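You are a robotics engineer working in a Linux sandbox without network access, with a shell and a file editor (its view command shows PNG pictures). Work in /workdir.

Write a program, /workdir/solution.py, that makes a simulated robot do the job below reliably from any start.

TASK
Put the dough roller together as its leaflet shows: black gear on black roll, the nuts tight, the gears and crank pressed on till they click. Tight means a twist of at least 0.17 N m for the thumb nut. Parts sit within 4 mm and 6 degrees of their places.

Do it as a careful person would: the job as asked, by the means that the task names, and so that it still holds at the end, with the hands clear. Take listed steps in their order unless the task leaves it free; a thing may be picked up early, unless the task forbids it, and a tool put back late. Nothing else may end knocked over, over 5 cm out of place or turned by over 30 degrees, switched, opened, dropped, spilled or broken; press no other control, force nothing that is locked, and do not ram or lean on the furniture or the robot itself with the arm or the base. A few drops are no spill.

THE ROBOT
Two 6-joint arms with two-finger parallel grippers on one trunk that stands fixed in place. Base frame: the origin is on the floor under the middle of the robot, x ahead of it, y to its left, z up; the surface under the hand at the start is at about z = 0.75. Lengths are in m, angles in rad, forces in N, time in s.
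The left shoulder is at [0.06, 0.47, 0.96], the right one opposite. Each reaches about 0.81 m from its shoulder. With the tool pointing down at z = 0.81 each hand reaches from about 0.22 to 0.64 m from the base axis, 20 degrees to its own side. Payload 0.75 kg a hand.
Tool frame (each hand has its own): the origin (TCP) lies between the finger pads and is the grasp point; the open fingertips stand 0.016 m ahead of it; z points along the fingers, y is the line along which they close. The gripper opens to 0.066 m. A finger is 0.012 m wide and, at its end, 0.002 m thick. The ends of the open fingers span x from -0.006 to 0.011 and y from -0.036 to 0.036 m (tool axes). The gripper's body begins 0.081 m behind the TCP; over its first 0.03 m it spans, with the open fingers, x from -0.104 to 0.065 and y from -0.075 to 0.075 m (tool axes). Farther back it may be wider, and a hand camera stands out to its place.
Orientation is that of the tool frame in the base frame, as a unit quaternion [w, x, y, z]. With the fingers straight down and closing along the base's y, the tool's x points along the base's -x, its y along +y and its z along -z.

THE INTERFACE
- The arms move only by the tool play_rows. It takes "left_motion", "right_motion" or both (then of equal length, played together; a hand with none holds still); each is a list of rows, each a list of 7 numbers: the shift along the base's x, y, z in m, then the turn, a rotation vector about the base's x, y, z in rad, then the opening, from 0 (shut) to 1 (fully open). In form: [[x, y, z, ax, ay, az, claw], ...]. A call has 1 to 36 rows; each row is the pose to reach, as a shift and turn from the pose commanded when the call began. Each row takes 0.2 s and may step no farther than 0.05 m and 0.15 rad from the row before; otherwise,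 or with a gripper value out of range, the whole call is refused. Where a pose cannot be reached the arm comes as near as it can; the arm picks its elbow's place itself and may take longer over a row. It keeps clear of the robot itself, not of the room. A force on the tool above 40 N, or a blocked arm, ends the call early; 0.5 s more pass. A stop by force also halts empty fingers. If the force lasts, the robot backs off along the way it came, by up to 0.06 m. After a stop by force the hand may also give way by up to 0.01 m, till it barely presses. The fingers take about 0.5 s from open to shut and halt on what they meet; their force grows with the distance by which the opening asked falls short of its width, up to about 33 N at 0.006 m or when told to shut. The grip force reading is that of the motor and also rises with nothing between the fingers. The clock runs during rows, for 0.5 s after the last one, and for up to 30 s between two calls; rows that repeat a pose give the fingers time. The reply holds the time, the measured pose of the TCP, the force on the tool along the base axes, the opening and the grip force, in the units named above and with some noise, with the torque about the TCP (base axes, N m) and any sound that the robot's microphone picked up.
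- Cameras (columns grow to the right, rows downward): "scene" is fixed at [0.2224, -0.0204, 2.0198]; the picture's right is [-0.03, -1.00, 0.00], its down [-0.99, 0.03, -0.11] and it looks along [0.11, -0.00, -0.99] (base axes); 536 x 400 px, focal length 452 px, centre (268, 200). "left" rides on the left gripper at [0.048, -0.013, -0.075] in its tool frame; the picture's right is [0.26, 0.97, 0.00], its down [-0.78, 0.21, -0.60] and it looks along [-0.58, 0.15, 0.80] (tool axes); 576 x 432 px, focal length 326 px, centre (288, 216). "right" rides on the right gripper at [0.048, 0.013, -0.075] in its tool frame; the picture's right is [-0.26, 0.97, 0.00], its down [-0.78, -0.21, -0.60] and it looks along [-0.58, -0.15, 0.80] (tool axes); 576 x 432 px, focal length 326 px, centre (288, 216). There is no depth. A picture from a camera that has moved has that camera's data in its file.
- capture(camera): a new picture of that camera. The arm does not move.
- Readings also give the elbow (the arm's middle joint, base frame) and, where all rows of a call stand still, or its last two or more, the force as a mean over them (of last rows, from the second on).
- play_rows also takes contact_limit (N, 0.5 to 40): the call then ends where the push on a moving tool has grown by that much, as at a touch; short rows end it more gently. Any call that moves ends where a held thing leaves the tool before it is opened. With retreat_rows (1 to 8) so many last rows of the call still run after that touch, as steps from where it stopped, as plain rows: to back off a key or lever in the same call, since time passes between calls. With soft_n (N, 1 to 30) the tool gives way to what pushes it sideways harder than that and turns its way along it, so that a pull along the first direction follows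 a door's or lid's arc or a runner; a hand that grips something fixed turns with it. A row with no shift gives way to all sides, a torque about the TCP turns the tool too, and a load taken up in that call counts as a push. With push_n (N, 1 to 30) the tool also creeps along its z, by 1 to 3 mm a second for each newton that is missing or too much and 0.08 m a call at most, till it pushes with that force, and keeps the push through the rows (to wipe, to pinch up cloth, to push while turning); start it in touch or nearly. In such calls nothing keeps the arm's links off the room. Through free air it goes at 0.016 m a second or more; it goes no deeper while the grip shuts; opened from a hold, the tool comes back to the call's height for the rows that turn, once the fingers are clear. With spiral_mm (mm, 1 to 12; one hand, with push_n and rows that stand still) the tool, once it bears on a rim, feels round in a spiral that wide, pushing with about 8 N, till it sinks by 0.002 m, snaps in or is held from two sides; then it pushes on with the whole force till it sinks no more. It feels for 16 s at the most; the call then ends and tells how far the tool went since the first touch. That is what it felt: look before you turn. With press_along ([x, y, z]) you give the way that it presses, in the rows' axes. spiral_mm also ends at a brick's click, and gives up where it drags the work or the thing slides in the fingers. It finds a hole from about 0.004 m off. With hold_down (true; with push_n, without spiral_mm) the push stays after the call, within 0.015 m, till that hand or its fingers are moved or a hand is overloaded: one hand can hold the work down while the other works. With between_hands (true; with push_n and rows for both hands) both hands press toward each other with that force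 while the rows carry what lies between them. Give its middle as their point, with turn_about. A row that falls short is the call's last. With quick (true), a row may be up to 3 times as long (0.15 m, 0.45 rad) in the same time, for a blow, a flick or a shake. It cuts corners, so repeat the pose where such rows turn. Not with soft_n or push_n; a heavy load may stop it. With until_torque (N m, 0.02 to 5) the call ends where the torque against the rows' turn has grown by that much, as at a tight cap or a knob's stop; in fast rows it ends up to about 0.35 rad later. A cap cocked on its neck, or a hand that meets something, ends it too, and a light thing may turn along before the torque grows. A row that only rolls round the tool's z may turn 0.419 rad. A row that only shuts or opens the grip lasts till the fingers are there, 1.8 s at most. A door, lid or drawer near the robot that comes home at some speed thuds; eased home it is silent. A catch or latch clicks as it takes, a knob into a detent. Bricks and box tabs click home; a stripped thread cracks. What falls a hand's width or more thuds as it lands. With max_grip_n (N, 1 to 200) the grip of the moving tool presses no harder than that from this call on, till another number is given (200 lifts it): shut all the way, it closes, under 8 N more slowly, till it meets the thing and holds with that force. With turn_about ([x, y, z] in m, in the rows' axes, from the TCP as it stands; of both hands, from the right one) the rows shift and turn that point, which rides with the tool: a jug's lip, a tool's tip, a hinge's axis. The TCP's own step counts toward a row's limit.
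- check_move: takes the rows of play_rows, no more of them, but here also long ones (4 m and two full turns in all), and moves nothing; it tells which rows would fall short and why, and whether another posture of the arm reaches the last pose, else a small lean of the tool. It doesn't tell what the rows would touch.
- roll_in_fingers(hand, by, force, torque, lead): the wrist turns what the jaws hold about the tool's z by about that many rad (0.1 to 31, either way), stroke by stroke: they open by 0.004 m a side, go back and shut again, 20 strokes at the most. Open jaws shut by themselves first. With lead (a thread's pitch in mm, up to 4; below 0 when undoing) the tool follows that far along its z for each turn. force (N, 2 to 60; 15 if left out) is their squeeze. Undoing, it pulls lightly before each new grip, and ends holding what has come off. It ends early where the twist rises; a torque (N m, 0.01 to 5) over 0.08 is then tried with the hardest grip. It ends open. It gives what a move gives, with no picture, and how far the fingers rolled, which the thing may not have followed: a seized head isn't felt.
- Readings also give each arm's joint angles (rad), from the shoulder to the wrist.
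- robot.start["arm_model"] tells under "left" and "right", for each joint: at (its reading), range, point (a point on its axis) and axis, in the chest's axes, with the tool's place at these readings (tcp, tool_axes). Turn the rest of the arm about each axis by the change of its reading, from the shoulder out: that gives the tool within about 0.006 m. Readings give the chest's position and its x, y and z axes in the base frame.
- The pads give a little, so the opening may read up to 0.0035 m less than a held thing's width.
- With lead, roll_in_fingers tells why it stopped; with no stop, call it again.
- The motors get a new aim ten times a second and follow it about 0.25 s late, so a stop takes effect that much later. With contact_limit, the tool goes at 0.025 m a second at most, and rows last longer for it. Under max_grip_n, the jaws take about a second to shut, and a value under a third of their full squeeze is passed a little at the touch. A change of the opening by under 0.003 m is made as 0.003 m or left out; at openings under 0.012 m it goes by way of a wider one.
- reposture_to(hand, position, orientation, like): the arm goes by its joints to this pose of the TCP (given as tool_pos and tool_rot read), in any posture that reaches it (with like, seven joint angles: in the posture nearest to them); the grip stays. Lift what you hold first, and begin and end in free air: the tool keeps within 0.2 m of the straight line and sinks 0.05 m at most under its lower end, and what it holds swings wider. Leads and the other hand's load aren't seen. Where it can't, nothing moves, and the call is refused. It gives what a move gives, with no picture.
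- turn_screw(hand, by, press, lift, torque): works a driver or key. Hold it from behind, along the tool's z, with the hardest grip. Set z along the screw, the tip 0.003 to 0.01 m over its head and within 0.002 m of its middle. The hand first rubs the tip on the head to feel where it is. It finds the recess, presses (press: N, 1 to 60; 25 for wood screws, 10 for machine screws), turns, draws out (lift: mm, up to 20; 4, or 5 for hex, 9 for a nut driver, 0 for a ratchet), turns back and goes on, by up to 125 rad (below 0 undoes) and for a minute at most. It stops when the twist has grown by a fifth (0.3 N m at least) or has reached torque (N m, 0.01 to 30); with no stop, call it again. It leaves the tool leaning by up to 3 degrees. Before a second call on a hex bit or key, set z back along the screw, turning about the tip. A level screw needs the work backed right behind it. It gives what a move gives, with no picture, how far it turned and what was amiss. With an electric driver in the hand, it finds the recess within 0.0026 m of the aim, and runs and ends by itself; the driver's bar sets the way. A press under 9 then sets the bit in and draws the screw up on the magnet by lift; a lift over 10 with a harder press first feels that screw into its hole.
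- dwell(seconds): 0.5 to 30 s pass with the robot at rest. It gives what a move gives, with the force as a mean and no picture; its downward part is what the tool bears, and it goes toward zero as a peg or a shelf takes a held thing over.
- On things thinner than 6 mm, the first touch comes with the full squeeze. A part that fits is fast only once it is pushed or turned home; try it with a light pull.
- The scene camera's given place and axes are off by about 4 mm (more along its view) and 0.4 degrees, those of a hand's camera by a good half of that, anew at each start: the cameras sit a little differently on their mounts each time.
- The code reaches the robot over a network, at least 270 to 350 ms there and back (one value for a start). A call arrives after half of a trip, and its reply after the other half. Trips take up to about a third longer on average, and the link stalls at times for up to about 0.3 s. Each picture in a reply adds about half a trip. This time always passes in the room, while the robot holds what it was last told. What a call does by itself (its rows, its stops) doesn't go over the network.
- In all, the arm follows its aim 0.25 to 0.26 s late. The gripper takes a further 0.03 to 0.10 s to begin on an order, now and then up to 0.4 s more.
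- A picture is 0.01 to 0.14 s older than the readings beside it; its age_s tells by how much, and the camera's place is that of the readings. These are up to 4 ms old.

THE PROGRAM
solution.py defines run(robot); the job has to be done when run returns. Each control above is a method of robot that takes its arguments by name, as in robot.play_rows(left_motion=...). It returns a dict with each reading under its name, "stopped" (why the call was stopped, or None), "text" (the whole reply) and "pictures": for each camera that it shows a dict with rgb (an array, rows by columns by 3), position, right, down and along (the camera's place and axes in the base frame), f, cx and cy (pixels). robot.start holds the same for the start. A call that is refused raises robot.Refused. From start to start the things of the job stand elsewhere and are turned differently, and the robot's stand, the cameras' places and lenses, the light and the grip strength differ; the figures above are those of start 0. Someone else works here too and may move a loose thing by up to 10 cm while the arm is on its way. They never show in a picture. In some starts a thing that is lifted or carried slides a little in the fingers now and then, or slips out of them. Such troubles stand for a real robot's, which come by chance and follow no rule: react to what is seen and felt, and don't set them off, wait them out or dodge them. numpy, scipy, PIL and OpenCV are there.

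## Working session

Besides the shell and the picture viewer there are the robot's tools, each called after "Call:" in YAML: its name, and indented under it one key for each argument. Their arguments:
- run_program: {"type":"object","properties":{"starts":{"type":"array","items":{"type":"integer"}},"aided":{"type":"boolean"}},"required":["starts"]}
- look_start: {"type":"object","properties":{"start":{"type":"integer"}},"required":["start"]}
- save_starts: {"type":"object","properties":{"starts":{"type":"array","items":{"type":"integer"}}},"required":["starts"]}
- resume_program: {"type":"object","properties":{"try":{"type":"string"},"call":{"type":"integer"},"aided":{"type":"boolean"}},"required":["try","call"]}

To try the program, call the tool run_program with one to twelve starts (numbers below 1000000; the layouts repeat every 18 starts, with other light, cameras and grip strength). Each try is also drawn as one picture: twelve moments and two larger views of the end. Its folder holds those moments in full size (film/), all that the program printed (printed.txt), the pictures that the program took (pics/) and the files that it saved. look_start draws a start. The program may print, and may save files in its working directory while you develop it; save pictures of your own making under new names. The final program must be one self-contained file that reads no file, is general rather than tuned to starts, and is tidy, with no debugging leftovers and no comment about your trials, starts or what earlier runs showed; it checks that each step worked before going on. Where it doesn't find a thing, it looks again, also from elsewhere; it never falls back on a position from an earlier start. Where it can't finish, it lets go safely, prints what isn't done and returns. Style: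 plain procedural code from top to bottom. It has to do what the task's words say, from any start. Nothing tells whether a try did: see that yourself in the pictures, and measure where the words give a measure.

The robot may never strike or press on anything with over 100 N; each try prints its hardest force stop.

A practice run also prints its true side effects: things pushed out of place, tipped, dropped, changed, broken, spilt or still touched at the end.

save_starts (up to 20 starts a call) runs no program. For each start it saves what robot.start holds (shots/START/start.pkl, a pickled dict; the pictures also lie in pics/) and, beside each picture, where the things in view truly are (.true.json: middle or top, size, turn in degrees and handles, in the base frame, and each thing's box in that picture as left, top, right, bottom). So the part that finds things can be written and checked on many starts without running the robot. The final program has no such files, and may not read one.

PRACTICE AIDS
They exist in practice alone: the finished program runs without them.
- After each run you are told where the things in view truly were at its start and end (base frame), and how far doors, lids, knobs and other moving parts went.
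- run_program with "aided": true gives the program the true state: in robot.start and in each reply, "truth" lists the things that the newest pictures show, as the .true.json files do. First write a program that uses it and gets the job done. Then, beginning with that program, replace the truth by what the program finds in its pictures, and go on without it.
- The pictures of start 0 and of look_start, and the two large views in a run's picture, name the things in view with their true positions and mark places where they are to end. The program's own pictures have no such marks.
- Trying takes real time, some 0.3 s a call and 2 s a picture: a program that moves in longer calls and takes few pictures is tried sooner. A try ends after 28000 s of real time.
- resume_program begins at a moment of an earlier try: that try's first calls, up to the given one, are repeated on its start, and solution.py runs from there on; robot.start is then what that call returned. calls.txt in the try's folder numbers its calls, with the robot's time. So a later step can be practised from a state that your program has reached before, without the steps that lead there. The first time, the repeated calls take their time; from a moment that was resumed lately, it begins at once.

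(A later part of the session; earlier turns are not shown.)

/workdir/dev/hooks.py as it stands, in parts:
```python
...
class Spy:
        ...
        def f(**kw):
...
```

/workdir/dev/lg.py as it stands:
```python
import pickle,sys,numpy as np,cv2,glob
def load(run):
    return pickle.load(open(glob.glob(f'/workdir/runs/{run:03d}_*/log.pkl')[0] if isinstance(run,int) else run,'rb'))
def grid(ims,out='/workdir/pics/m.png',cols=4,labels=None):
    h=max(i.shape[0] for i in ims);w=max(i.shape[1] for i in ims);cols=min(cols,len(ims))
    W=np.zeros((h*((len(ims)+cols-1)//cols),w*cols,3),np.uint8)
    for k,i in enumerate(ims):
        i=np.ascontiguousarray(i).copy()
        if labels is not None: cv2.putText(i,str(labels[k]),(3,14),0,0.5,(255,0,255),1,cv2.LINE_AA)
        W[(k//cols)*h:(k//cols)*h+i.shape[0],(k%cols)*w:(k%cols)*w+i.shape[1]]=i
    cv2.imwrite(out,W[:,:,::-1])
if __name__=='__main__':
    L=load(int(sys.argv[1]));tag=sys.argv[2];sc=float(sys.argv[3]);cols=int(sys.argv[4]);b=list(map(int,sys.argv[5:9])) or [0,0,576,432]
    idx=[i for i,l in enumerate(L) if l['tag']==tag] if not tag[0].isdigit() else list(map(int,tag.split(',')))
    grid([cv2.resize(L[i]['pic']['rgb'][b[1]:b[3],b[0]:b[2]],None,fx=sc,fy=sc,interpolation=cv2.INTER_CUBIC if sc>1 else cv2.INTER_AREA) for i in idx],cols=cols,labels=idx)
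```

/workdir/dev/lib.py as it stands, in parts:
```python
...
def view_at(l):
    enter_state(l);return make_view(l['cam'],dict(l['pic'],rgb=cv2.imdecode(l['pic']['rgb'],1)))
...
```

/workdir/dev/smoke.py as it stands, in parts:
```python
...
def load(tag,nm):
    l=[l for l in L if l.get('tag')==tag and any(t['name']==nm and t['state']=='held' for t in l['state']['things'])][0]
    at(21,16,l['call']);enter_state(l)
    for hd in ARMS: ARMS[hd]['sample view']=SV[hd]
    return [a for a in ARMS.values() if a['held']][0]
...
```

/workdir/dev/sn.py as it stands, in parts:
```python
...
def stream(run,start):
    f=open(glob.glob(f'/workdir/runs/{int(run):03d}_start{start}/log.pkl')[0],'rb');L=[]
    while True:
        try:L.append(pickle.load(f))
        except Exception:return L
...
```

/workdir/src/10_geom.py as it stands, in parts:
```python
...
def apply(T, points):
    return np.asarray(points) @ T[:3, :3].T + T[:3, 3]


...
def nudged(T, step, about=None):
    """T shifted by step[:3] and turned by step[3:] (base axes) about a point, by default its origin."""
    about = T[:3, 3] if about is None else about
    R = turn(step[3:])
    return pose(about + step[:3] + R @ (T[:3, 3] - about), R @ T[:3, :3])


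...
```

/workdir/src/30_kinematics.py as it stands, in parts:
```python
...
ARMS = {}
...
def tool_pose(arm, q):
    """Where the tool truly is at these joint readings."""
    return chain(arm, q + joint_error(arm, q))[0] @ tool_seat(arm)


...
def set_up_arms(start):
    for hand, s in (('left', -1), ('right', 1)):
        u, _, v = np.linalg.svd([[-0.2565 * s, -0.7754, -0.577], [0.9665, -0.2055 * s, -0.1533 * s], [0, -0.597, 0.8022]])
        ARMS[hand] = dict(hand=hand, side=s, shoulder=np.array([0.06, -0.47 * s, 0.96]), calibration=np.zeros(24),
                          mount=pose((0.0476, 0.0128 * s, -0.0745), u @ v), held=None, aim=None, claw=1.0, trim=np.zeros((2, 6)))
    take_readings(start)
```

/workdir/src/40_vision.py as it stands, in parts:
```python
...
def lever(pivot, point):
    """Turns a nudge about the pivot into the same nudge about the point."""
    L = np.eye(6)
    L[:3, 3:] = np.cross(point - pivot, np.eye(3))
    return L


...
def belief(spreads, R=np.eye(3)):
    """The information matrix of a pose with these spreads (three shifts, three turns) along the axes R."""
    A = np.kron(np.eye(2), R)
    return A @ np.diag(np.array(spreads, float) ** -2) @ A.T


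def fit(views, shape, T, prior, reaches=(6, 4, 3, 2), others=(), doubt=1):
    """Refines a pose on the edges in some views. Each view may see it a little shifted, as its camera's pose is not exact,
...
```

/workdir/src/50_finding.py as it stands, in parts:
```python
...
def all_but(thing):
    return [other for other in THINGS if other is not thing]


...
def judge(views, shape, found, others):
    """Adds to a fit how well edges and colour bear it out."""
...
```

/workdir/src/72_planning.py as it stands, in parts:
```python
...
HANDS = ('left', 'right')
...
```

```bash
cd /workdir && grep -n "held\|PLAN\|SETBACK\|entry\|second\|grip " runs/033_start61/trace.txt | sed -n 1,75p | cut -c1-210; sed -n 1,40p dev/sn.py; sed -n 1,60p dev/hooks.py
```

```text
20:[76 252s cpu40 p26]   grip 24.9 of 24.8
21:[77 253s cpu40 p26]   grip 24.9 of 24.8
24:[79 260s cpu41 p26] play_rows stopped in row 12 (right hand): the held thing left the tool; the commanded pose is now the measured one stopped in row 12 (right hand): the held thing left the tool; the comman
27:[106 325s cpu45 p34] PLAN tray 1.2 right [-12.   60.5  12. ] [ 0.01  0.08 -1.  ] [ 0.09 -0.   -1.  ] [0. 0.]
32:[114 340s cpu45 p36]   grip 2.0 of 4.2
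34:[130 385s cpu47 p42]   second look 0.61 0.6 [423 480 442] [0.59 0.67 0.65] [ 3.43 -1.48  0.75  0.14 -0.31  0.39] [ 6.66 -2.19 -0.43 -0.08 -0.87  0.5 ] at [407.   7. 857.] up [-0. -0.  1.] err [-0.  0.  1.] t
38:[163 443s cpu48 p45]   entry tray 0 2.4 seen (-0.8 0.2 2.4) of 3.0
44:[174 469s cpu50 p49] PLAN block 0.0 right [ 0.  0. 18.] [ 0.01 -0.01 -1.  ] [-0.  0. -1.] [70.1  0. ]
49:[180 481s cpu51 p51]   grip 22.7 of 23.0
50:[182 484s cpu51 p52]   held 0.6 0.6 [398] 1 [-0.1  -0.08 -0.66  0.18 -0.11  0.11] [-0.13 -0.14 -0.65  0.37 -0.13  0.13] 22.7
51:[184 488s cpu51 p53]   held 0.57 0.55 [399] 1 [-0.1  -0.14 -0.69  0.19 -0.17  0.27] [-0.22 -0.26 -0.57  0.51 -0.32  0.3 ] 22.7
54:[186 490s cpu51 p54]   held 0.56 0.56 [399] 1 [-0.09 -0.19 -0.79  0.26 -0.17  0.2 ] [-0.16 -0.32 -0.72  0.63 -0.29  0.22] 22.7
57:[190 497s cpu51 p55]   held 0.57 0.56 [400] 1 [-0.19 -0.2  -0.5   0.19 -0.16  0.29] [-0.24 -0.32 -0.45  0.52 -0.26  0.29] 22.7
61:[207 524s cpu51 p56]   held 0.52 0.55 [371] 1 [-0.32 -0.29 -0.6   0.13 -0.57  0.24] [-0.66 -0.46 -0.32  0.48 -1.07  0.23] 22.7
63:[207 524s cpu51 p56]   entry block 0 -0.7 seen (-1.1 0.5 0.5) of 3.0
68:[217 547s cpu54 p60] PLAN block inf
78:[230 604s cpu74 p62] PLAN block 8.2 right [ 2.  0. 22.] [ 0.26 -0.01 -0.97] [ 0.26  0.   -0.97] None
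83:[242 625s cpu74 p64]   grip 58.3 of 59.2
84:[244 628s cpu74 p65]   held 0.61 0.61 [393] 1 [-1.4  -0.14  0.55  0.09 -0.15  0.11] [-1.28 -0.19  0.47  0.32  0.92  0.26] 58.3
85:[246 634s cpu74 p66]   held 0.69 0.7 [395] 1 [-1.38 -0.13  0.42  0.06 -0.36  0.1 ] [-1.51 -0.16  0.53  0.13 -0.69  0.18] 58.3
88:[255 652s cpu75 p68] PLAN block 3.0 right [ 0.  0. 18.] [-0.    0.71 -0.71] [ 0.71 -0.04 -0.71] [-70.1   0. ]
93:[263 669s cpu76 p70]   grip 22.7 of 23.0
94:[265 672s cpu76 p71]   held 0.53 0.51 [269] 11 [ 0.13 -0.17 -1.08 -0.02  0.12  0.18] [ 0.15 -0.17 -1.11 -0.12  0.11  0.42] 22.7
95:[268 684s cpu76 p72]   held 0.53 0.53 [273] 1 [ 0.15 -0.1  -0.75 -0.2   0.27  0.12] [ 0.2  -0.05 -0.84 -0.4   0.35  0.44] 22.7
98:[277 698s cpu77 p73]   held 0.52 0.55 [276] 1 [ 0.13 -0.35 -0.63  0.07 -0.1   0.08] [ 0.08 -0.96 -0.53  0.93 -0.12  0.73] 22.7
101:[285 711s cpu77 p74]   held 0.51 0.55 [275] 1 [ 0.2  -0.23 -0.74 -0.02 -0.02  0.18] [ 0.19 -0.93 -0.66  0.85 -0.05  1.14] 22.7
104:[295 727s cpu77 p75]   held 0.51 0.55 [278] 1 [ 0.19 -0.38 -0.76  0.2  -0.04  0.23] [ 0.21 -0.95 -0.75  0.94  0.18  1.15] 22.7
107:[301 738s cpu78 p76]   held 0.45 0.53 [233] 11 [-0.01  0.07 -0.18  0.05 -0.88  0.02] [-0.24  0.01  0.16  0.04 -1.4   0.07] 22.7
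110:[311 754s cpu78 p77]   held 0.52 0.59 [210] 1 [-0.03  0.19  0.35 -0.04  0.57 -0.18] [ 0.08  0.45  0.08 -0.24  0.97 -0.61] 22.6
113:[316 761s cpu78 p78]   held 0.54 0.52 [252] 1 [-0.02  0.04 -0.26 -0.06 -0.16  0.09] [-0.03  0.48 -0.24 -0.79 -0.22  0.04] 22.6
117:[327 787s cpu79 p79]   held 0.45 0.49 [212] 11 [ 0.4   0.25 -0.9  -0.03  0.48  0.1 ] [ 1.    0.78 -1.8  -0.68  0.69  1.08] 22.7
119:[327 787s cpu79 p79]   entry block 0 27.4 seen (4.6 7.0 24.0) of 3.0
120:[329 790s cpu79 p80]   held 0.45 0.46 [263] 11 [ 0.46  0.45 -1.02 -0.37  0.49  0.01] [ 0.67  0.53 -1.23 -0.49  0.64  0.44] 22.7
122:[336 811s cpu79 p83]   held 0.57 0.56 [254] 1 [ 0.03 -0.05 -0.43 -0.04  0.21  0.02] [ 0.03 -0.07 -0.43 -0.01  0.32  0.06] 22.7
125:[336 811s cpu81 p83]   second look 0.28 0.54 [342 384] [0.46 0.4 ] [ 2.46  3.11 -1.92 -0.1  -0.29 -4.52] [ 8.11  2.1  -4.1  -0.2   0.05  2.22] at [408.  85. 863.] up [ 0.01 -0.    1.  ] err [-1.  5.  1.] ti
126:[337 811s cpu81 p84]   held 0.58 0.58 [254] 1 [ 0.02 -0.04 -0.41 -0.05  0.22  0.03] [ 0.02 -0.07 -0.4  -0.02  0.32  0.09] 22.7
130:[365 878s cpu82 p85]   held 0.2 0.23 [234] 11 [ 0.47  0.03  0.82 -0.02  0.25 -0.01] [ 4.1  -1.5   2.29  0.81 -0.08 -1.48] 22.7
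132:[365 878s cpu82 p85]   entry block 1 9.4 seen (1.1 5.0 7.0) of 3.0
133:[367 881s cpu82 p86]   held 0.19 0.35 [218] 11 [-0.01 -0.08 -0.01 -0.22  0.03 -0.36] [ 4.36 -0.22 -5.43  0.58 12.74 -0.92] 22.7
135:[374 898s cpu83 p89]   held 0.16 0.19 [273] 11 [ 0.53  0.08 -1.6  -0.08  0.26 -0.08] [ 4.91  0.37  0.77 -0.2   1.27 -0.04] 22.7
138:[374 898s cpu84 p89]   second look 0.3 0.67 [276 362] [0.35 0.48] [-2.8   1.53  4.95  2.44 -9.33  7.37] [ -6.06 -16.56   8.85 -31.26  -2.95   2.42] at [418.  89. 877.] up [-0.11 -0.04  0.99] err [10. -4. -1
139:[375 898s cpu84 p90]   held 0.11 0.2 [280] 11 [ 0.63  0.19  0.96 -0.33  0.42 -0.19] [ 5.64  0.27  3.06 -0.12 -0.28 -0.64] 22.7
142:[380 910s cpu85 p91]   held 0.18 0.25 [241] 11 [-0.52 -0.26 -0.07 -0.06  0.01 -0.38] [-9.56 -0.08  2.39 -0.15  0.92 -0.05] 22.7
146:[394 942s cpu85 p92]   held 0.23 0.28 [229] 11 [ 1.11 -0.16  0.27  0.05 -0.02 -0.17] [-1.16 -0.26 -1.77  0.29 -7.18 -0.63] 22.7
148:[394 942s cpu85 p92]   entry block 2 24.0 seen (-1.9 0.8 25.4) of 3.0
149:[396 945s cpu86 p93]   held 0.25 0.31 [227] 11 [ 1.07 -0.07  0.22 -0.01  0.27 -0.1 ] [ 6.95  0.04 -2.8   0.06  0.2  -0.13] 22.7
153:[409 975s cpu86 p94]   held 0.19 0.24 [163] 11 [-0.46  0.29 -0.48  0.05  0.3   0.21] [-0.99 -1.57 -0.8   3.56  3.13 -2.11] 22.7
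155:[409 975s cpu86 p94]   entry block 3 20.6 seen (1.4 3.1 25.2) of 3.0
156:[411 978s cpu86 p95]   held 0.19 0.21 [165] 11 [-0.14  0.14 -0.03  0.03  0.05  0.1 ] [0.69 0.26 2.83 0.48 0.07 0.26] 22.7
160:[428 1014s cpu87 p96]   held 0.18 0.28 [169] 11 [-0.49  0.06 -0.93  0.06  0.06  0.04] [-2.62 -0.02  4.61  0.04 -3.19 -0.18] 22.7
162:[428 1014s cpu87 p96]   entry block 4 23.8 seen (-10.7 -6.0 21.6) of 3.0
163:[430 1017s cpu87 p97]   held 0.17 0.29 [176] 11 [-0.27  0.09 -0.56  0.1  -0.29  0.01] [ -3.35   0.02   3.48   0.06 -10.88  -0.11] 22.7
165:[437 1033s cpu88 p100]   held 0.17 0.2 [265] 11 [ 0.09  0.14 -0.81 -0.03 -0.16 -0.08] [-1.1  -0.29  1.3   0.55 -2.92 -1.86] 22.7
168:[437 1033s cpu89 p100]   second look 0.72 0.73 [356 288] [0.76 0.91] [ 3.48  1.09  3.23 -6.81  2.43 -0.43] [ 3.53  0.88  3.22 -7.26  2.4  -0.46] at [407.  87. 870.] up [0.05 0.12 0.99] err [-0.  2.  1.] til
169:[437 1033s cpu89 p100] SETBACK the block has turned too far in the fingers
170:[440 1044s cpu90 p101]   held 0.14 0.19 [221] 11 [ 0.01  0.24 -1.28  0.04 -0.25 -0.02] [ 0.78  0.43 -1.03 -0.15 -2.59 -0.22] 22.7
180:[501 1209s cpu100 p126] PLAN block 2.9 right [ 0.  0. 18.] [ 0.04  0.5  -0.86] [ 0.86 -0.05 -0.5 ] [-70.1   0. ]
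185:[511 1233s cpu101 p128]   grip 22.7 of 23.0
186:[513 1236s cpu101 p129]   held 0.62 0.6 [106] 1 [ 0.1  -0.15 -0.8  -0.03  0.02 -0.07] [ 0.8   0.08 -1.6   0.03  0.69 -0.25] 22.7
187:[515 1244s cpu101 p130]   held 0.68 0.71 [108] 1 [ 0.   -0.25 -0.27 -0.03 -0.02 -0.14] [-0.28 -0.82 -0.24  0.96 -0.46  0.05] 22.7
190:[522 1254s cpu101 p131]   held 0.69 0.7 [108] 1 [ 0.   -0.26 -0.21 -0.04  0.01 -0.13] [-0.13 -0.81 -0.09  0.9  -0.1   0.  ] 22.7
193:[528 1264s cpu102 p132]   held 0.58 0.6 [97] 11 [ 0.01 -0.23 -0.12 -0.08  0.03 -0.1 ] [ 0.56 -0.83 -0.16  1.1   1.05 -0.03] 22.7
196:[533 1271s cpu102 p133]   held 0.54 0.54 [96] 11 [-0.17 -0.08 -0.58 -0.02  0.04  0.04] [-2.59 -0.63 -1.14  0.97 -4.77  0.24] 22.7
200:[545 1300s cpu103 p134]   held 0.53 0.53 [77] 11 [-0.18 -0.1  -0.15 -0.05  0.01 -0.05] [-0.23 -0.05 -0.19 -0.16 -0.09 -0.09] 22.7
202:[545 1300s cpu103 p134]   entry block 0 27.6 seen (-3.8 0.1 29.7) of 3.0
203:[547 1302s cpu103 p135]   held 0.55 0.55 [77] 1 [-0.05 -0.08 -0.26 -0.04  0.02 -0.06] [ 0.12  0.01 -0.29 -0.18  0.29 -0.1 ] 22.7
205:[554 1318s cpu103 p138]   held 0.46 0.42 [101] 11 [-0.27 -0.25 -0.   -0.05  0.03 -0.12] [-0.63  0.22 -2.05 -0.01 -0.21  0.17] 22.7
208:[554 1318s cpu104 p138]   second look 0.65 0.65 [331 255] [0.74 0.85] [ 3.62 -5.42 -2.8   0.31 -0.24  2.38] [ 3.68 -5.52 -2.93  0.26 -0.29  2.37] at [409.  72. 855.] up [-0. -0.  1.] err [-1. -0. -1.] tilt 
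209:[555 1318s cpu105 p139]   held 0.49 0.44 [102] 1 [-0.1  -0.13 -0.34 -0.01 -0.   -0.06] [ 1.01  0.86 -2.36 -0.96  2.25  2.21] 22.7
212:[562 1331s cpu105 p140]   held 0.6 0.61 [93] 1 [-0.06  0.01 -0.45 -0.07  0.02  0.02] [-0.03 -0.43 -0.48  0.66  0.06  0.36] 22.7
216:[582 1366s cpu105 p141]   held 0.36 0.38 [61] 11 [-0.27  0.16  0.03  0.21  0.01  0.07] [-2.02 -0.07 -0.73  0.67 -0.06 -0.06] 22.6
218:[582 1366s cpu105 p141]   entry block 1 -2.0 seen (-4.2 -0.1 -1.3) of 3.0
227:[597 1405s cpu110 p147] PLAN block 0.0 left [ 0.  0. 18.] [ 0. -0. -1.] [-0.  0. -1.] [-70.1   0. ]
232:[605 1420s cpu110 p149]   grip 22.7 of 23.0
233:[607 1423s cpu110 p150]   held 0.76 0.77 [395] 1 [-0.14  0.21 -0.22 -0.24 -0.04  0.43] [-0.18  0.33 -0.19 -0.67 -0.08  0.52] 22.7
# sn.py RUN START [tag-substring|call range a-b] [zoom] : shows snaps with overlay, cropped round the overlay
import sys,glob,pickle,numpy as np,cv2
sys.path.insert(0,'/workdir/dev');from lg import grid
def stream(run,start):
    f=open(glob.glob(f'/workdir/runs/{int(run):03d}_start{start}/log.pkl')[0],'rb');L=[]
    while True:
        try:L.append(pickle.load(f))
        except Exception:return L
if __name__=='__main__':
    L=stream(*sys.argv[1:3]);sel=sys.argv[3].split(',');W=int(sys.argv[4]) if len(sys.argv)>4 else 380;ims=[];lab=[]
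    def ok(l):
        r=[s for s in sel if s[0].isdigit()];t=[s for s in sel if not s[0].isdigit()]
        return (not r or any(int(s.split('-')[0])<=l['call']<=int(s.split('-')[-1]) for s in r)) and (not t or any(s in l['tag'] for s in t))
    for l in L:
        if l['cam']=='snap' and ok(l):
            im=cv2.imdecode(l['jpg'],1);uv=l['uv']
            if len(uv):c=(uv.min(0)+uv.max(0))/2;s=np.clip(np.ptp(uv,axis=0).max()*1.3,130,576)
            else:c=np.array([288,216]);s=576
            k=W/s;o=c-np.array([s,s*.8])/2
            im=cv2.warpAffine(im,np.array([[k,0,-o[0]*k],[0,k,-o[1]*k]]),(W,int(W*.8)),flags=cv2.INTER_CUBIC)
            for p in (uv-o)*k:cv2.circle(im,tuple(int(x) for x in np.round(p*16)),11,(255,0,255),-1,cv2.LINE_AA,4)
            ims.append(im);lab.append(f"{l['call']} {l['tag']}")
    print(len(ims));grid(ims[:16],cols=max(1,1540//W),labels=lab)


# ======== dev hooks
import pickle, time, traceback, sys
np.set_printoptions(precision=2, suppress=True, linewidth=170)
LOGF = open('log.pkl', 'wb'); TR = open('trace.txt', 'w', buffering=1); NOW = dict(clock=0, calls=0, pics=0, read=None, truth=None)
def note(*a): print(f"[{NOW['calls']} {NOW['clock']:.0f}s cpu{time.process_time():.0f} p{NOW['pics']}]", *a, file=TR)
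def keep(**d): pickle.dump(d, LOGF); LOGF.flush()
def state():
    return dict(arms={h: {k: v for k, v in a.items() if k not in ('held', 'sample view')} for h, a in ARMS.items()}, scene=SCENE_CALIBRATION.copy(), table=dict(TABLE), casts=dict(CASTS),
                things=[dict({k: v for k, v in t.items() if k not in ('shape', 'views', 'taken from')}, name=t['shape']['name']) for t in THINGS], held={h: [t is a['held'] for t in THINGS] for h, a in ARMS.items()},
                steps=[next((k for k, t in enumerate(THINGS) if t is step['thing']), None) for step in STEPS], done=[step['done'] for step in STEPS])
class Spy:
    def __init__(s, r): s.r = r; s.Refused = r.Refused; s.start = r.start; NOW['read'] = r.start
    def __getattr__(s, name):
        def f(**kw):
            NOW['calls'] += 1
            try: r = getattr(s.r, name)(**kw)
            except s.Refused as e: NOW['calls'] -= 1; note('REFUSED', name, e, kw.get('like'), ARMS[kw['hand']]['q'] if 'hand' in kw else ''); raise
            if r.get('truth'): NOW['truth'] = r['truth']
            if name == 'capture':
                p = dict(r['pictures'][kw['camera']]); p['rgb'] = cv2.imencode('.png', p['rgb'])[1]
                keep(cam=kw['camera'], pic=p, read={k: v for k, v in NOW['read'].items() if k not in ('pictures', 'arm_model', 'truth')}, truth=r.get('truth'), state=state(), call=NOW['calls'], where=[f.name for f in traceback.extract_stack()[-7:-1]])
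                NOW['pics'] += 1
            else:
                NOW['read'] = r; NOW['clock'] = r['clock']
                extra = [l for l in r['text'].split('\n') if not l.startswith(('left_', 'right_', 'clock', 'chest', 'left joints allow', 'right joints allow', 'stops so far')) and l.strip()]
                if r['stopped'] or extra or name not in ('play_rows', 'reposture_to'): note(name, r['stopped'], ' | '.join(extra)[:400])
                NOW['extra'] = extra
            return r
        return f
def begin(robot):
    LINK['robot'] = r = Spy(robot)
    if 'BLOB' in globals():
        import base64, zlib
        s = pickle.loads(zlib.decompress(base64.b64decode(BLOB))); NOW['calls'] = s['call']; s = s['state']
        start = r.dwell(seconds=0.5); set_up_arms(dict(start, pictures={h: r.capture(camera=h)['pictures'][h] for h in ('left', 'right')}))
        SCENE_CALIBRATION[:] = s['scene']; TABLE.update(s['table']); CASTS.update(s['casts'])
        for t in s['things']: THINGS.append(dict(t, shape=KINDS[t['name']], views=[]))
        for h, a in ARMS.items():
            a.update(s['arms'][h]); a['aim'] = None
            a['held'] = next((t for t, k in zip(THINGS, s['held'][h]) if k), None)
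        take_readings(start)
        for h, a in ARMS.items():
            w = a['width']; a['width'] = OPEN; a['sample view'] = dict(look(h), image=None); a['width'] = w
        for step, k in zip(STEPS, s.get('steps', [])): step['thing'] = None if k is None else THINGS[k]
        for step, k in zip(STEPS, s.get('done', [])): step['done'] = k
    else: set_up_arms(robot.start)
def run(robot):
    begin(robot)
    try: experiment(robot)
    except BaseException: note(traceback.format_exc()); print('EXC', traceback.format_exc().split('\n')[-2][:150])
    keep(cam='state', state=state())
NAMES={'frame':'roller frame','tray':'flour catcher','guard':'finger guard','chute':'feed chute','block':'bearing block','bar':'clamp bar','cover':'gear cover','nut':'thumb nut','white gear':'white roll gear','black gear':'black roll gear','drive roll':'drive roll','idler roll':'idler roll','crank':'crank'}
TRUTH = {}; SNAPS = []
def truth_of(name, c):
    tt = [t for t in (NOW['truth'] or []) if NAMES[name] in t['name']]
    return min(tt, key=lambda t: norm(c - t['centre'])) if tt else None
def truth_error(shape, T):
    c = apply(T, shape['middle']); t = truth_of(shape['name'], c)
```

```bash
cd /workdir && cat > dev/h2.py <<'E'
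import sys; sys.path.insert(0,'/workdir/dev')
exec(open('/workdir/dev/lib.py').read())
run,start,a,b=map(int,sys.argv[1:5])
set_up_arms(pickle.load(open('/workdir/shots/0/start.pkl','rb')))
for l in stream(run,start):
    if l.get('where') and a<=l['call']<=b and l['cam'] in HANDS:
        view=view_at(l);arm=ARMS[l['cam']];thing=arm['held']
        if not thing: continue
        view['arm']=arm
        tool=tool_pose(arm,view['joints'][arm['hand']]);shape=thing['shape'];expected=tool@thing['as gripped'];pad=apply(tool,(0,0,0.01));L=lever(expected[:3,3],pad);others=all_but(thing)
        def fitted(slide, spin, spreads, reaches):
            guess = nudged(expected, np.r_[tool[:3, [0, 2]] @ slide, spin * tool[:3, 1]], pad)
            return judge([view], shape, fit([view], shape, guess, L.T @ belief(spreads, tool[:3, :3]) @ L, reaches, others, 0.05), others)
        t=time.time()
        sp=[0,0.1,-0.1,0.25,-0.25,0.4,-0.4,0.55,-0.55,0.7,-0.7,0.9,-0.9]
        fs=[fitted((0,0),s,[0.002, 0.0004, 0.002, 0.04, 0.06, 0.03], (16, 11, 7, 4, 3, 2)) for s in sp]
        print(l['call'],round(thing.get('held quality',0),2),np.array([f['quality'] for f in fs]),round(time.time()-t,1))
E
python3 dev/h2.py 33 61 325 440; grep -n "held\|PLAN\|SETBACK\|entry\|second\|grip \|SLID" runs/036_start1024/trace.txt | sed -n 6,50p | cut -c1-200
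```

```text
327 0.56 [0.48 0.49 0.49 0.43 0.25 0.46 0.27 0.34 0.24 0.31 0.21 0.31 0.23] 0.3
329 0.53 [0.46 0.47 0.45 0.45 0.23 0.35 0.25 0.28 0.21 0.16 0.21 0.26 0.19] 0.3
336 0.5 [0.56 0.56 0.57 0.58 0.36 0.39 0.29 0.29 0.32 0.16 0.32 0.3  0.32] 0.3
337 0.57 [0.58 0.59 0.58 0.58 0.35 0.36 0.35 0.28 0.31 0.15 0.27 0.31 0.33] 0.3
365 0.58 [0.2  0.24 0.23 0.22 0.25 0.26 0.26 0.71 0.25 0.7  0.22 0.26 0.25] 0.3
367 0.58 [0.26 0.35 0.27 0.31 0.21 0.32 0.3  0.7  0.24 0.53 0.31 0.32 0.27] 0.3
374 0.58 [0.21 0.15 0.18 0.13 0.2  0.42 0.22 0.74 0.22 0.75 0.22 0.22 0.27] 0.3
375 0.58 [0.2  0.17 0.15 0.22 0.19 0.44 0.21 0.74 0.19 0.74 0.22 0.18 0.27] 0.3
380 0.58 [0.2  0.22 0.2  0.25 0.23 0.35 0.29 0.56 0.26 0.45 0.24 0.22 0.2 ] 0.3
394 0.58 [0.21 0.23 0.28 0.17 0.24 0.27 0.29 0.4  0.19 0.37 0.25 0.21 0.25] 0.2
396 0.58 [0.24 0.25 0.24 0.2  0.29 0.31 0.3  0.47 0.29 0.38 0.25 0.21 0.2 ] 0.2
409 0.58 [0.24 0.23 0.24 0.09 0.23 0.16 0.23 0.39 0.17 0.34 0.21 0.27 0.23] 0.2
411 0.58 [0.16 0.16 0.17 0.12 0.16 0.09 0.16 0.38 0.17 0.35 0.22 0.27 0.23] 0.2
428 0.58 [0.2  0.25 0.26 0.24 0.3  0.29 0.25 0.35 0.23 0.33 0.21 0.27 0.23] 0.2
430 0.58 [0.25 0.2  0.25 0.24 0.29 0.4  0.23 0.37 0.21 0.4  0.21 0.25 0.23] 0.2
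437 0.58 [0.2  0.13 0.21 0.2  0.23 0.3  0.21 0.44 0.23 0.45 0.26 0.32 0.27] 0.3
440 0.58 [0.18 0.15 0.19 0.23 0.2  0.28 0.17 0.31 0.23 0.68 0.23 0.37 0.22] 0.2
34:[95 277s cpu50 p36]   held 0.71 0.7 [393] 1 [ 0.36 -0.22 -0.06  0.13  0.27  0.05] [ 0.39 -0.28 -0.06  0.35  0.35  0.07] 22.6
38:[113 315s cpu52 p38]   grip 24.9 of 24.8
39:[114 316s cpu52 p38]   grip 24.9 of 24.8
46:[142 385s cpu57 p46] PLAN tray 4.7 right [ 0.  60.5 12. ] [ 0.47  0.18 -0.86] [ 0.08 -0.5  -0.86] None
51:[155 416s cpu57 p48]   grip 2.0 of 4.2
54:[168 441s cpu58 p52] PLAN tray 1.2 right [12.  60.5 12. ] [ 0.03 -0.02 -1.  ] [ 0.09 -0.   -1.  ] [0. 0.]
59:[175 456s cpu59 p54]   grip 2.0 of 4.2
60:[176 458s cpu59 p54] play_rows stopped in row 10 (right hand): the held thing left the tool; the commanded pose is now the measured one stopped in row 10 (right hand): the held thing left the tool;
61:[176 458s cpu59 p54] SETBACK stopped: stopped in row 10 (right hand): the held thing left the tool; the commanded pose is now the measured one
62:[176 458s cpu59 p54] RECOVERY SETBACK the tray has slipped out of the fingers
64:[184 470s cpu60 p56] PLAN tray 1.8 right [12.  60.5 12. ] [ 0.08  0.07 -0.99] [ 0.09 -0.   -1.  ] [0. 0.]
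69:[194 488s cpu60 p58]   grip 2.0 of 4.2
71:[208 529s cpu63 p64]   second look 0.52 0.54 [390 440 478] [0.57 0.53 0.55] [ 0.45 -2.46 -4.31 -0.75 -0.64 -0.01] [ 0.28 -2.49 -4.25 -0.74 -0.74  0.04] at [404.   7. 853.] up [-0.01  0.01  1.  ] er
74:[241 594s cpu63 p66]   entry tray 0 0.3 seen (-0.0 0.4 0.3) of 3.0
80:[252 621s cpu65 p70] PLAN block 0.0 right [ 0.  0. 18.] [-0.  0. -1.] [ 0.  0. -1.] [70.1  0. ]
85:[260 635s cpu65 p72]   grip 22.6 of 23.0
86:[262 638s cpu65 p73]   held 0.63 0.64 [395] 1 [ 0.07 -0.15 -0.47  0.19  0.31 -0.01] [ 0.04 -0.48 -0.4   1.03  0.33 -0.11] 22.6
87:[264 643s cpu65 p74]   held 0.6 0.63 [395] 1 [ 0.07 -0.04 -0.49  0.01  0.32 -0.02] [ 0.08 -0.3  -0.52  0.67  0.37 -0.11] 22.6
90:[266 645s cpu65 p75]   held 0.63 0.63 [394] 1 [-0.03  0.01  0.06  0.01 -0.01 -0.03] [-0.03  0.    0.06  0.03 -0.02 -0.03] 22.6
93:[269 650s cpu66 p76]   held 0.64 0.61 [395] 1 [ 0.02  0.04  0.04 -0.03  0.06 -0.03] [ 0.04  0.11  0.03 -0.21  0.1   0.  ] 22.6
97:[281 669s cpu66 p77]   held 0.64 0.64 [343] 1 [-0.17  0.02  0.19 -0.03 -0.15 -0.03] [-0.27  0.03  0.28 -0.08 -0.31 -0.05] 22.6
99:[281 669s cpu66 p77]   entry block 0 2.4 seen (-0.2 0.0 0.1) of 3.0
104:[291 687s cpu68 p81] PLAN block 1.0 right [ 0.  0. 18.] [-0.3   0.64 -0.71] [ 0.71 -0.01 -0.71] [-70.1   0. ]
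109:[299 704s cpu68 p83]   grip 22.6 of 23.0
110:[301 707s cpu68 p84]   held 0.65 0.65 [275] 1 [-1.73  0.05  3.74 -0.47 -0.54  0.08] [-1.89  0.14  3.98 -0.9  -0.73  0.35] 22.6
111:[304 717s cpu68 p85]   held 0.61 0.53 [275] 1 [-1.68  0.07  3.76 -0.55 -0.42  0.07] [-1.23  0.21  4.   -1.03  0.52  0.44] 22.6
114:[313 731s cpu69 p86]   held 0.55 0.58 [275] 11 [-1.72  0.01  3.79 -0.48 -0.45  0.05] [-1.86 -0.08  4.03 -0.6  -0.69  0.48] 22.6
117:[318 739s cpu69 p87]   held 0.63 0.52 [275] 1 [-1.75  0.05  3.9  -0.52 -0.44  0.05] [-1.35  0.27  3.95 -1.08  0.32  0.47] 22.6
120:[322 745s cpu69 p88]   held 0.58 0.62 [264] 1 [-1.7   0.07  3.76 -0.51 -0.47  0.07] [-1.81  0.14  3.99 -0.82 -0.57  0.28] 22.6
124:[346 802s cpu70 p89]   held 0.31 0.43 [237] 11 [-0.34  0.33 -0.35  0.01 -0.11  0.13] [-1.93 -1.12  0.91  1.88 -5.44  1.6 ] 22.6
125:[346 802s cpu70 p89]   SLID 5.1
127:[346 802s cpu70 p89]   entry block 0 18.7 seen (2.0 4.5 19.4) of 3.0
128:[348 805s cpu70 p90]   held 0.37 0.44 [314] 11 [ 0.23 -0.08 -0.27  0.08  0.09 -0.05] [-7.57 -0.47 -3.8   0.47  0.36 -0.26] 22.6
130:[356 832s cpu71 p93]   held 0.37 0.35 [335] 11 [ 0.03 -0.23 -0.07  0.11  0.12 -0.1 ] [ 0.03 -0.28  0.14  0.27  0.24 -0.35] 22.6
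133:[356 832s cpu72 p93]   second look 0.44 0.64 [155 263] [0.35 0.65] [-1.6  -0.83  3.15 -4.4  -3.    3.33] [ -1.15 -10.75  -1.86 -23.96  -2.75   2.79] at [408.  80. 865.] up [-0.06  0.07  1.  ] err 
134:[357 832s cpu72 p94]   held 0.37 0.36 [339] 11 [ 0.06 -0.24 -0.08  0.12  0.13 -0.14] [-0.   -0.29  0.15  0.25  0.14 -0.27] 22.6
138:[375 878s cpu73 p95]   held 0.36 0.35 [285] 11 [-0.2   0.08 -0.49 -0.04 -0.01 -0.21] [ 1.87  0.22 -0.09 -0.08 -1.51 -0.49] 22.6
140:[375 878s cpu73 p95]   entry block 1 16.4 seen (-2.4 -1.7 17.5) of 3.0
141:[377 881s cpu73 p96]   held 0.36 0.35 [318] 11 [-0.33 -0.07 -0.32  0.07 -0.04 -0.29] [-0.41 -0.3  -0.2   0.65 -0.   -0.87] 22.6
143:[384 900s cpu74 p99]   held 0.35 0.33 [319] 11 [-0.41 -0.07 -0.3   0.03 -0.07 -0.43] [-0.7   0.14  0.11 -0.15  0.19 -0.88] 22.6
146:[384 900s cpu75 p99]   second look 0.54 0.61 [306 343] [0.71 0.57] [ -2.53  -9.31   0.23 -22.75  -1.1    2.71] [ -2.06 -11.17  -0.19 -25.81  -1.36   1.83] at [403.  79. 861.] up [-0.01  0.39  0.92
147:[385 900s cpu75 p100]   held 0.34 0.29 [322] 11 [-0.37 -0.1  -0.41  0.02 -0.07 -0.38] [-0.55  0.27  0.09 -0.39  0.45 -0.76] 22.6
150:[392 914s cpu76 p101]   held 0.4 0.42 [302] 1 [ 0.22  0.11 -0.76  0.03 -0.02 -0.3 ] [ 0.25  0.03 -0.85  0.26 -0.02 -0.56] 22.6
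154:[411 964s cpu76 p102]   held 0.36 0.35 [262] 11 [-0.39 -0.38  0.29  0.09  0.02 -0.54] [-3.95 -0.83  1.32  0.82  1.22 -1.77] 22.6
156:[411 964s cpu76 p102]   entry block 2 16.8 seen (0.8 3.5 16.8) of 3.0
```

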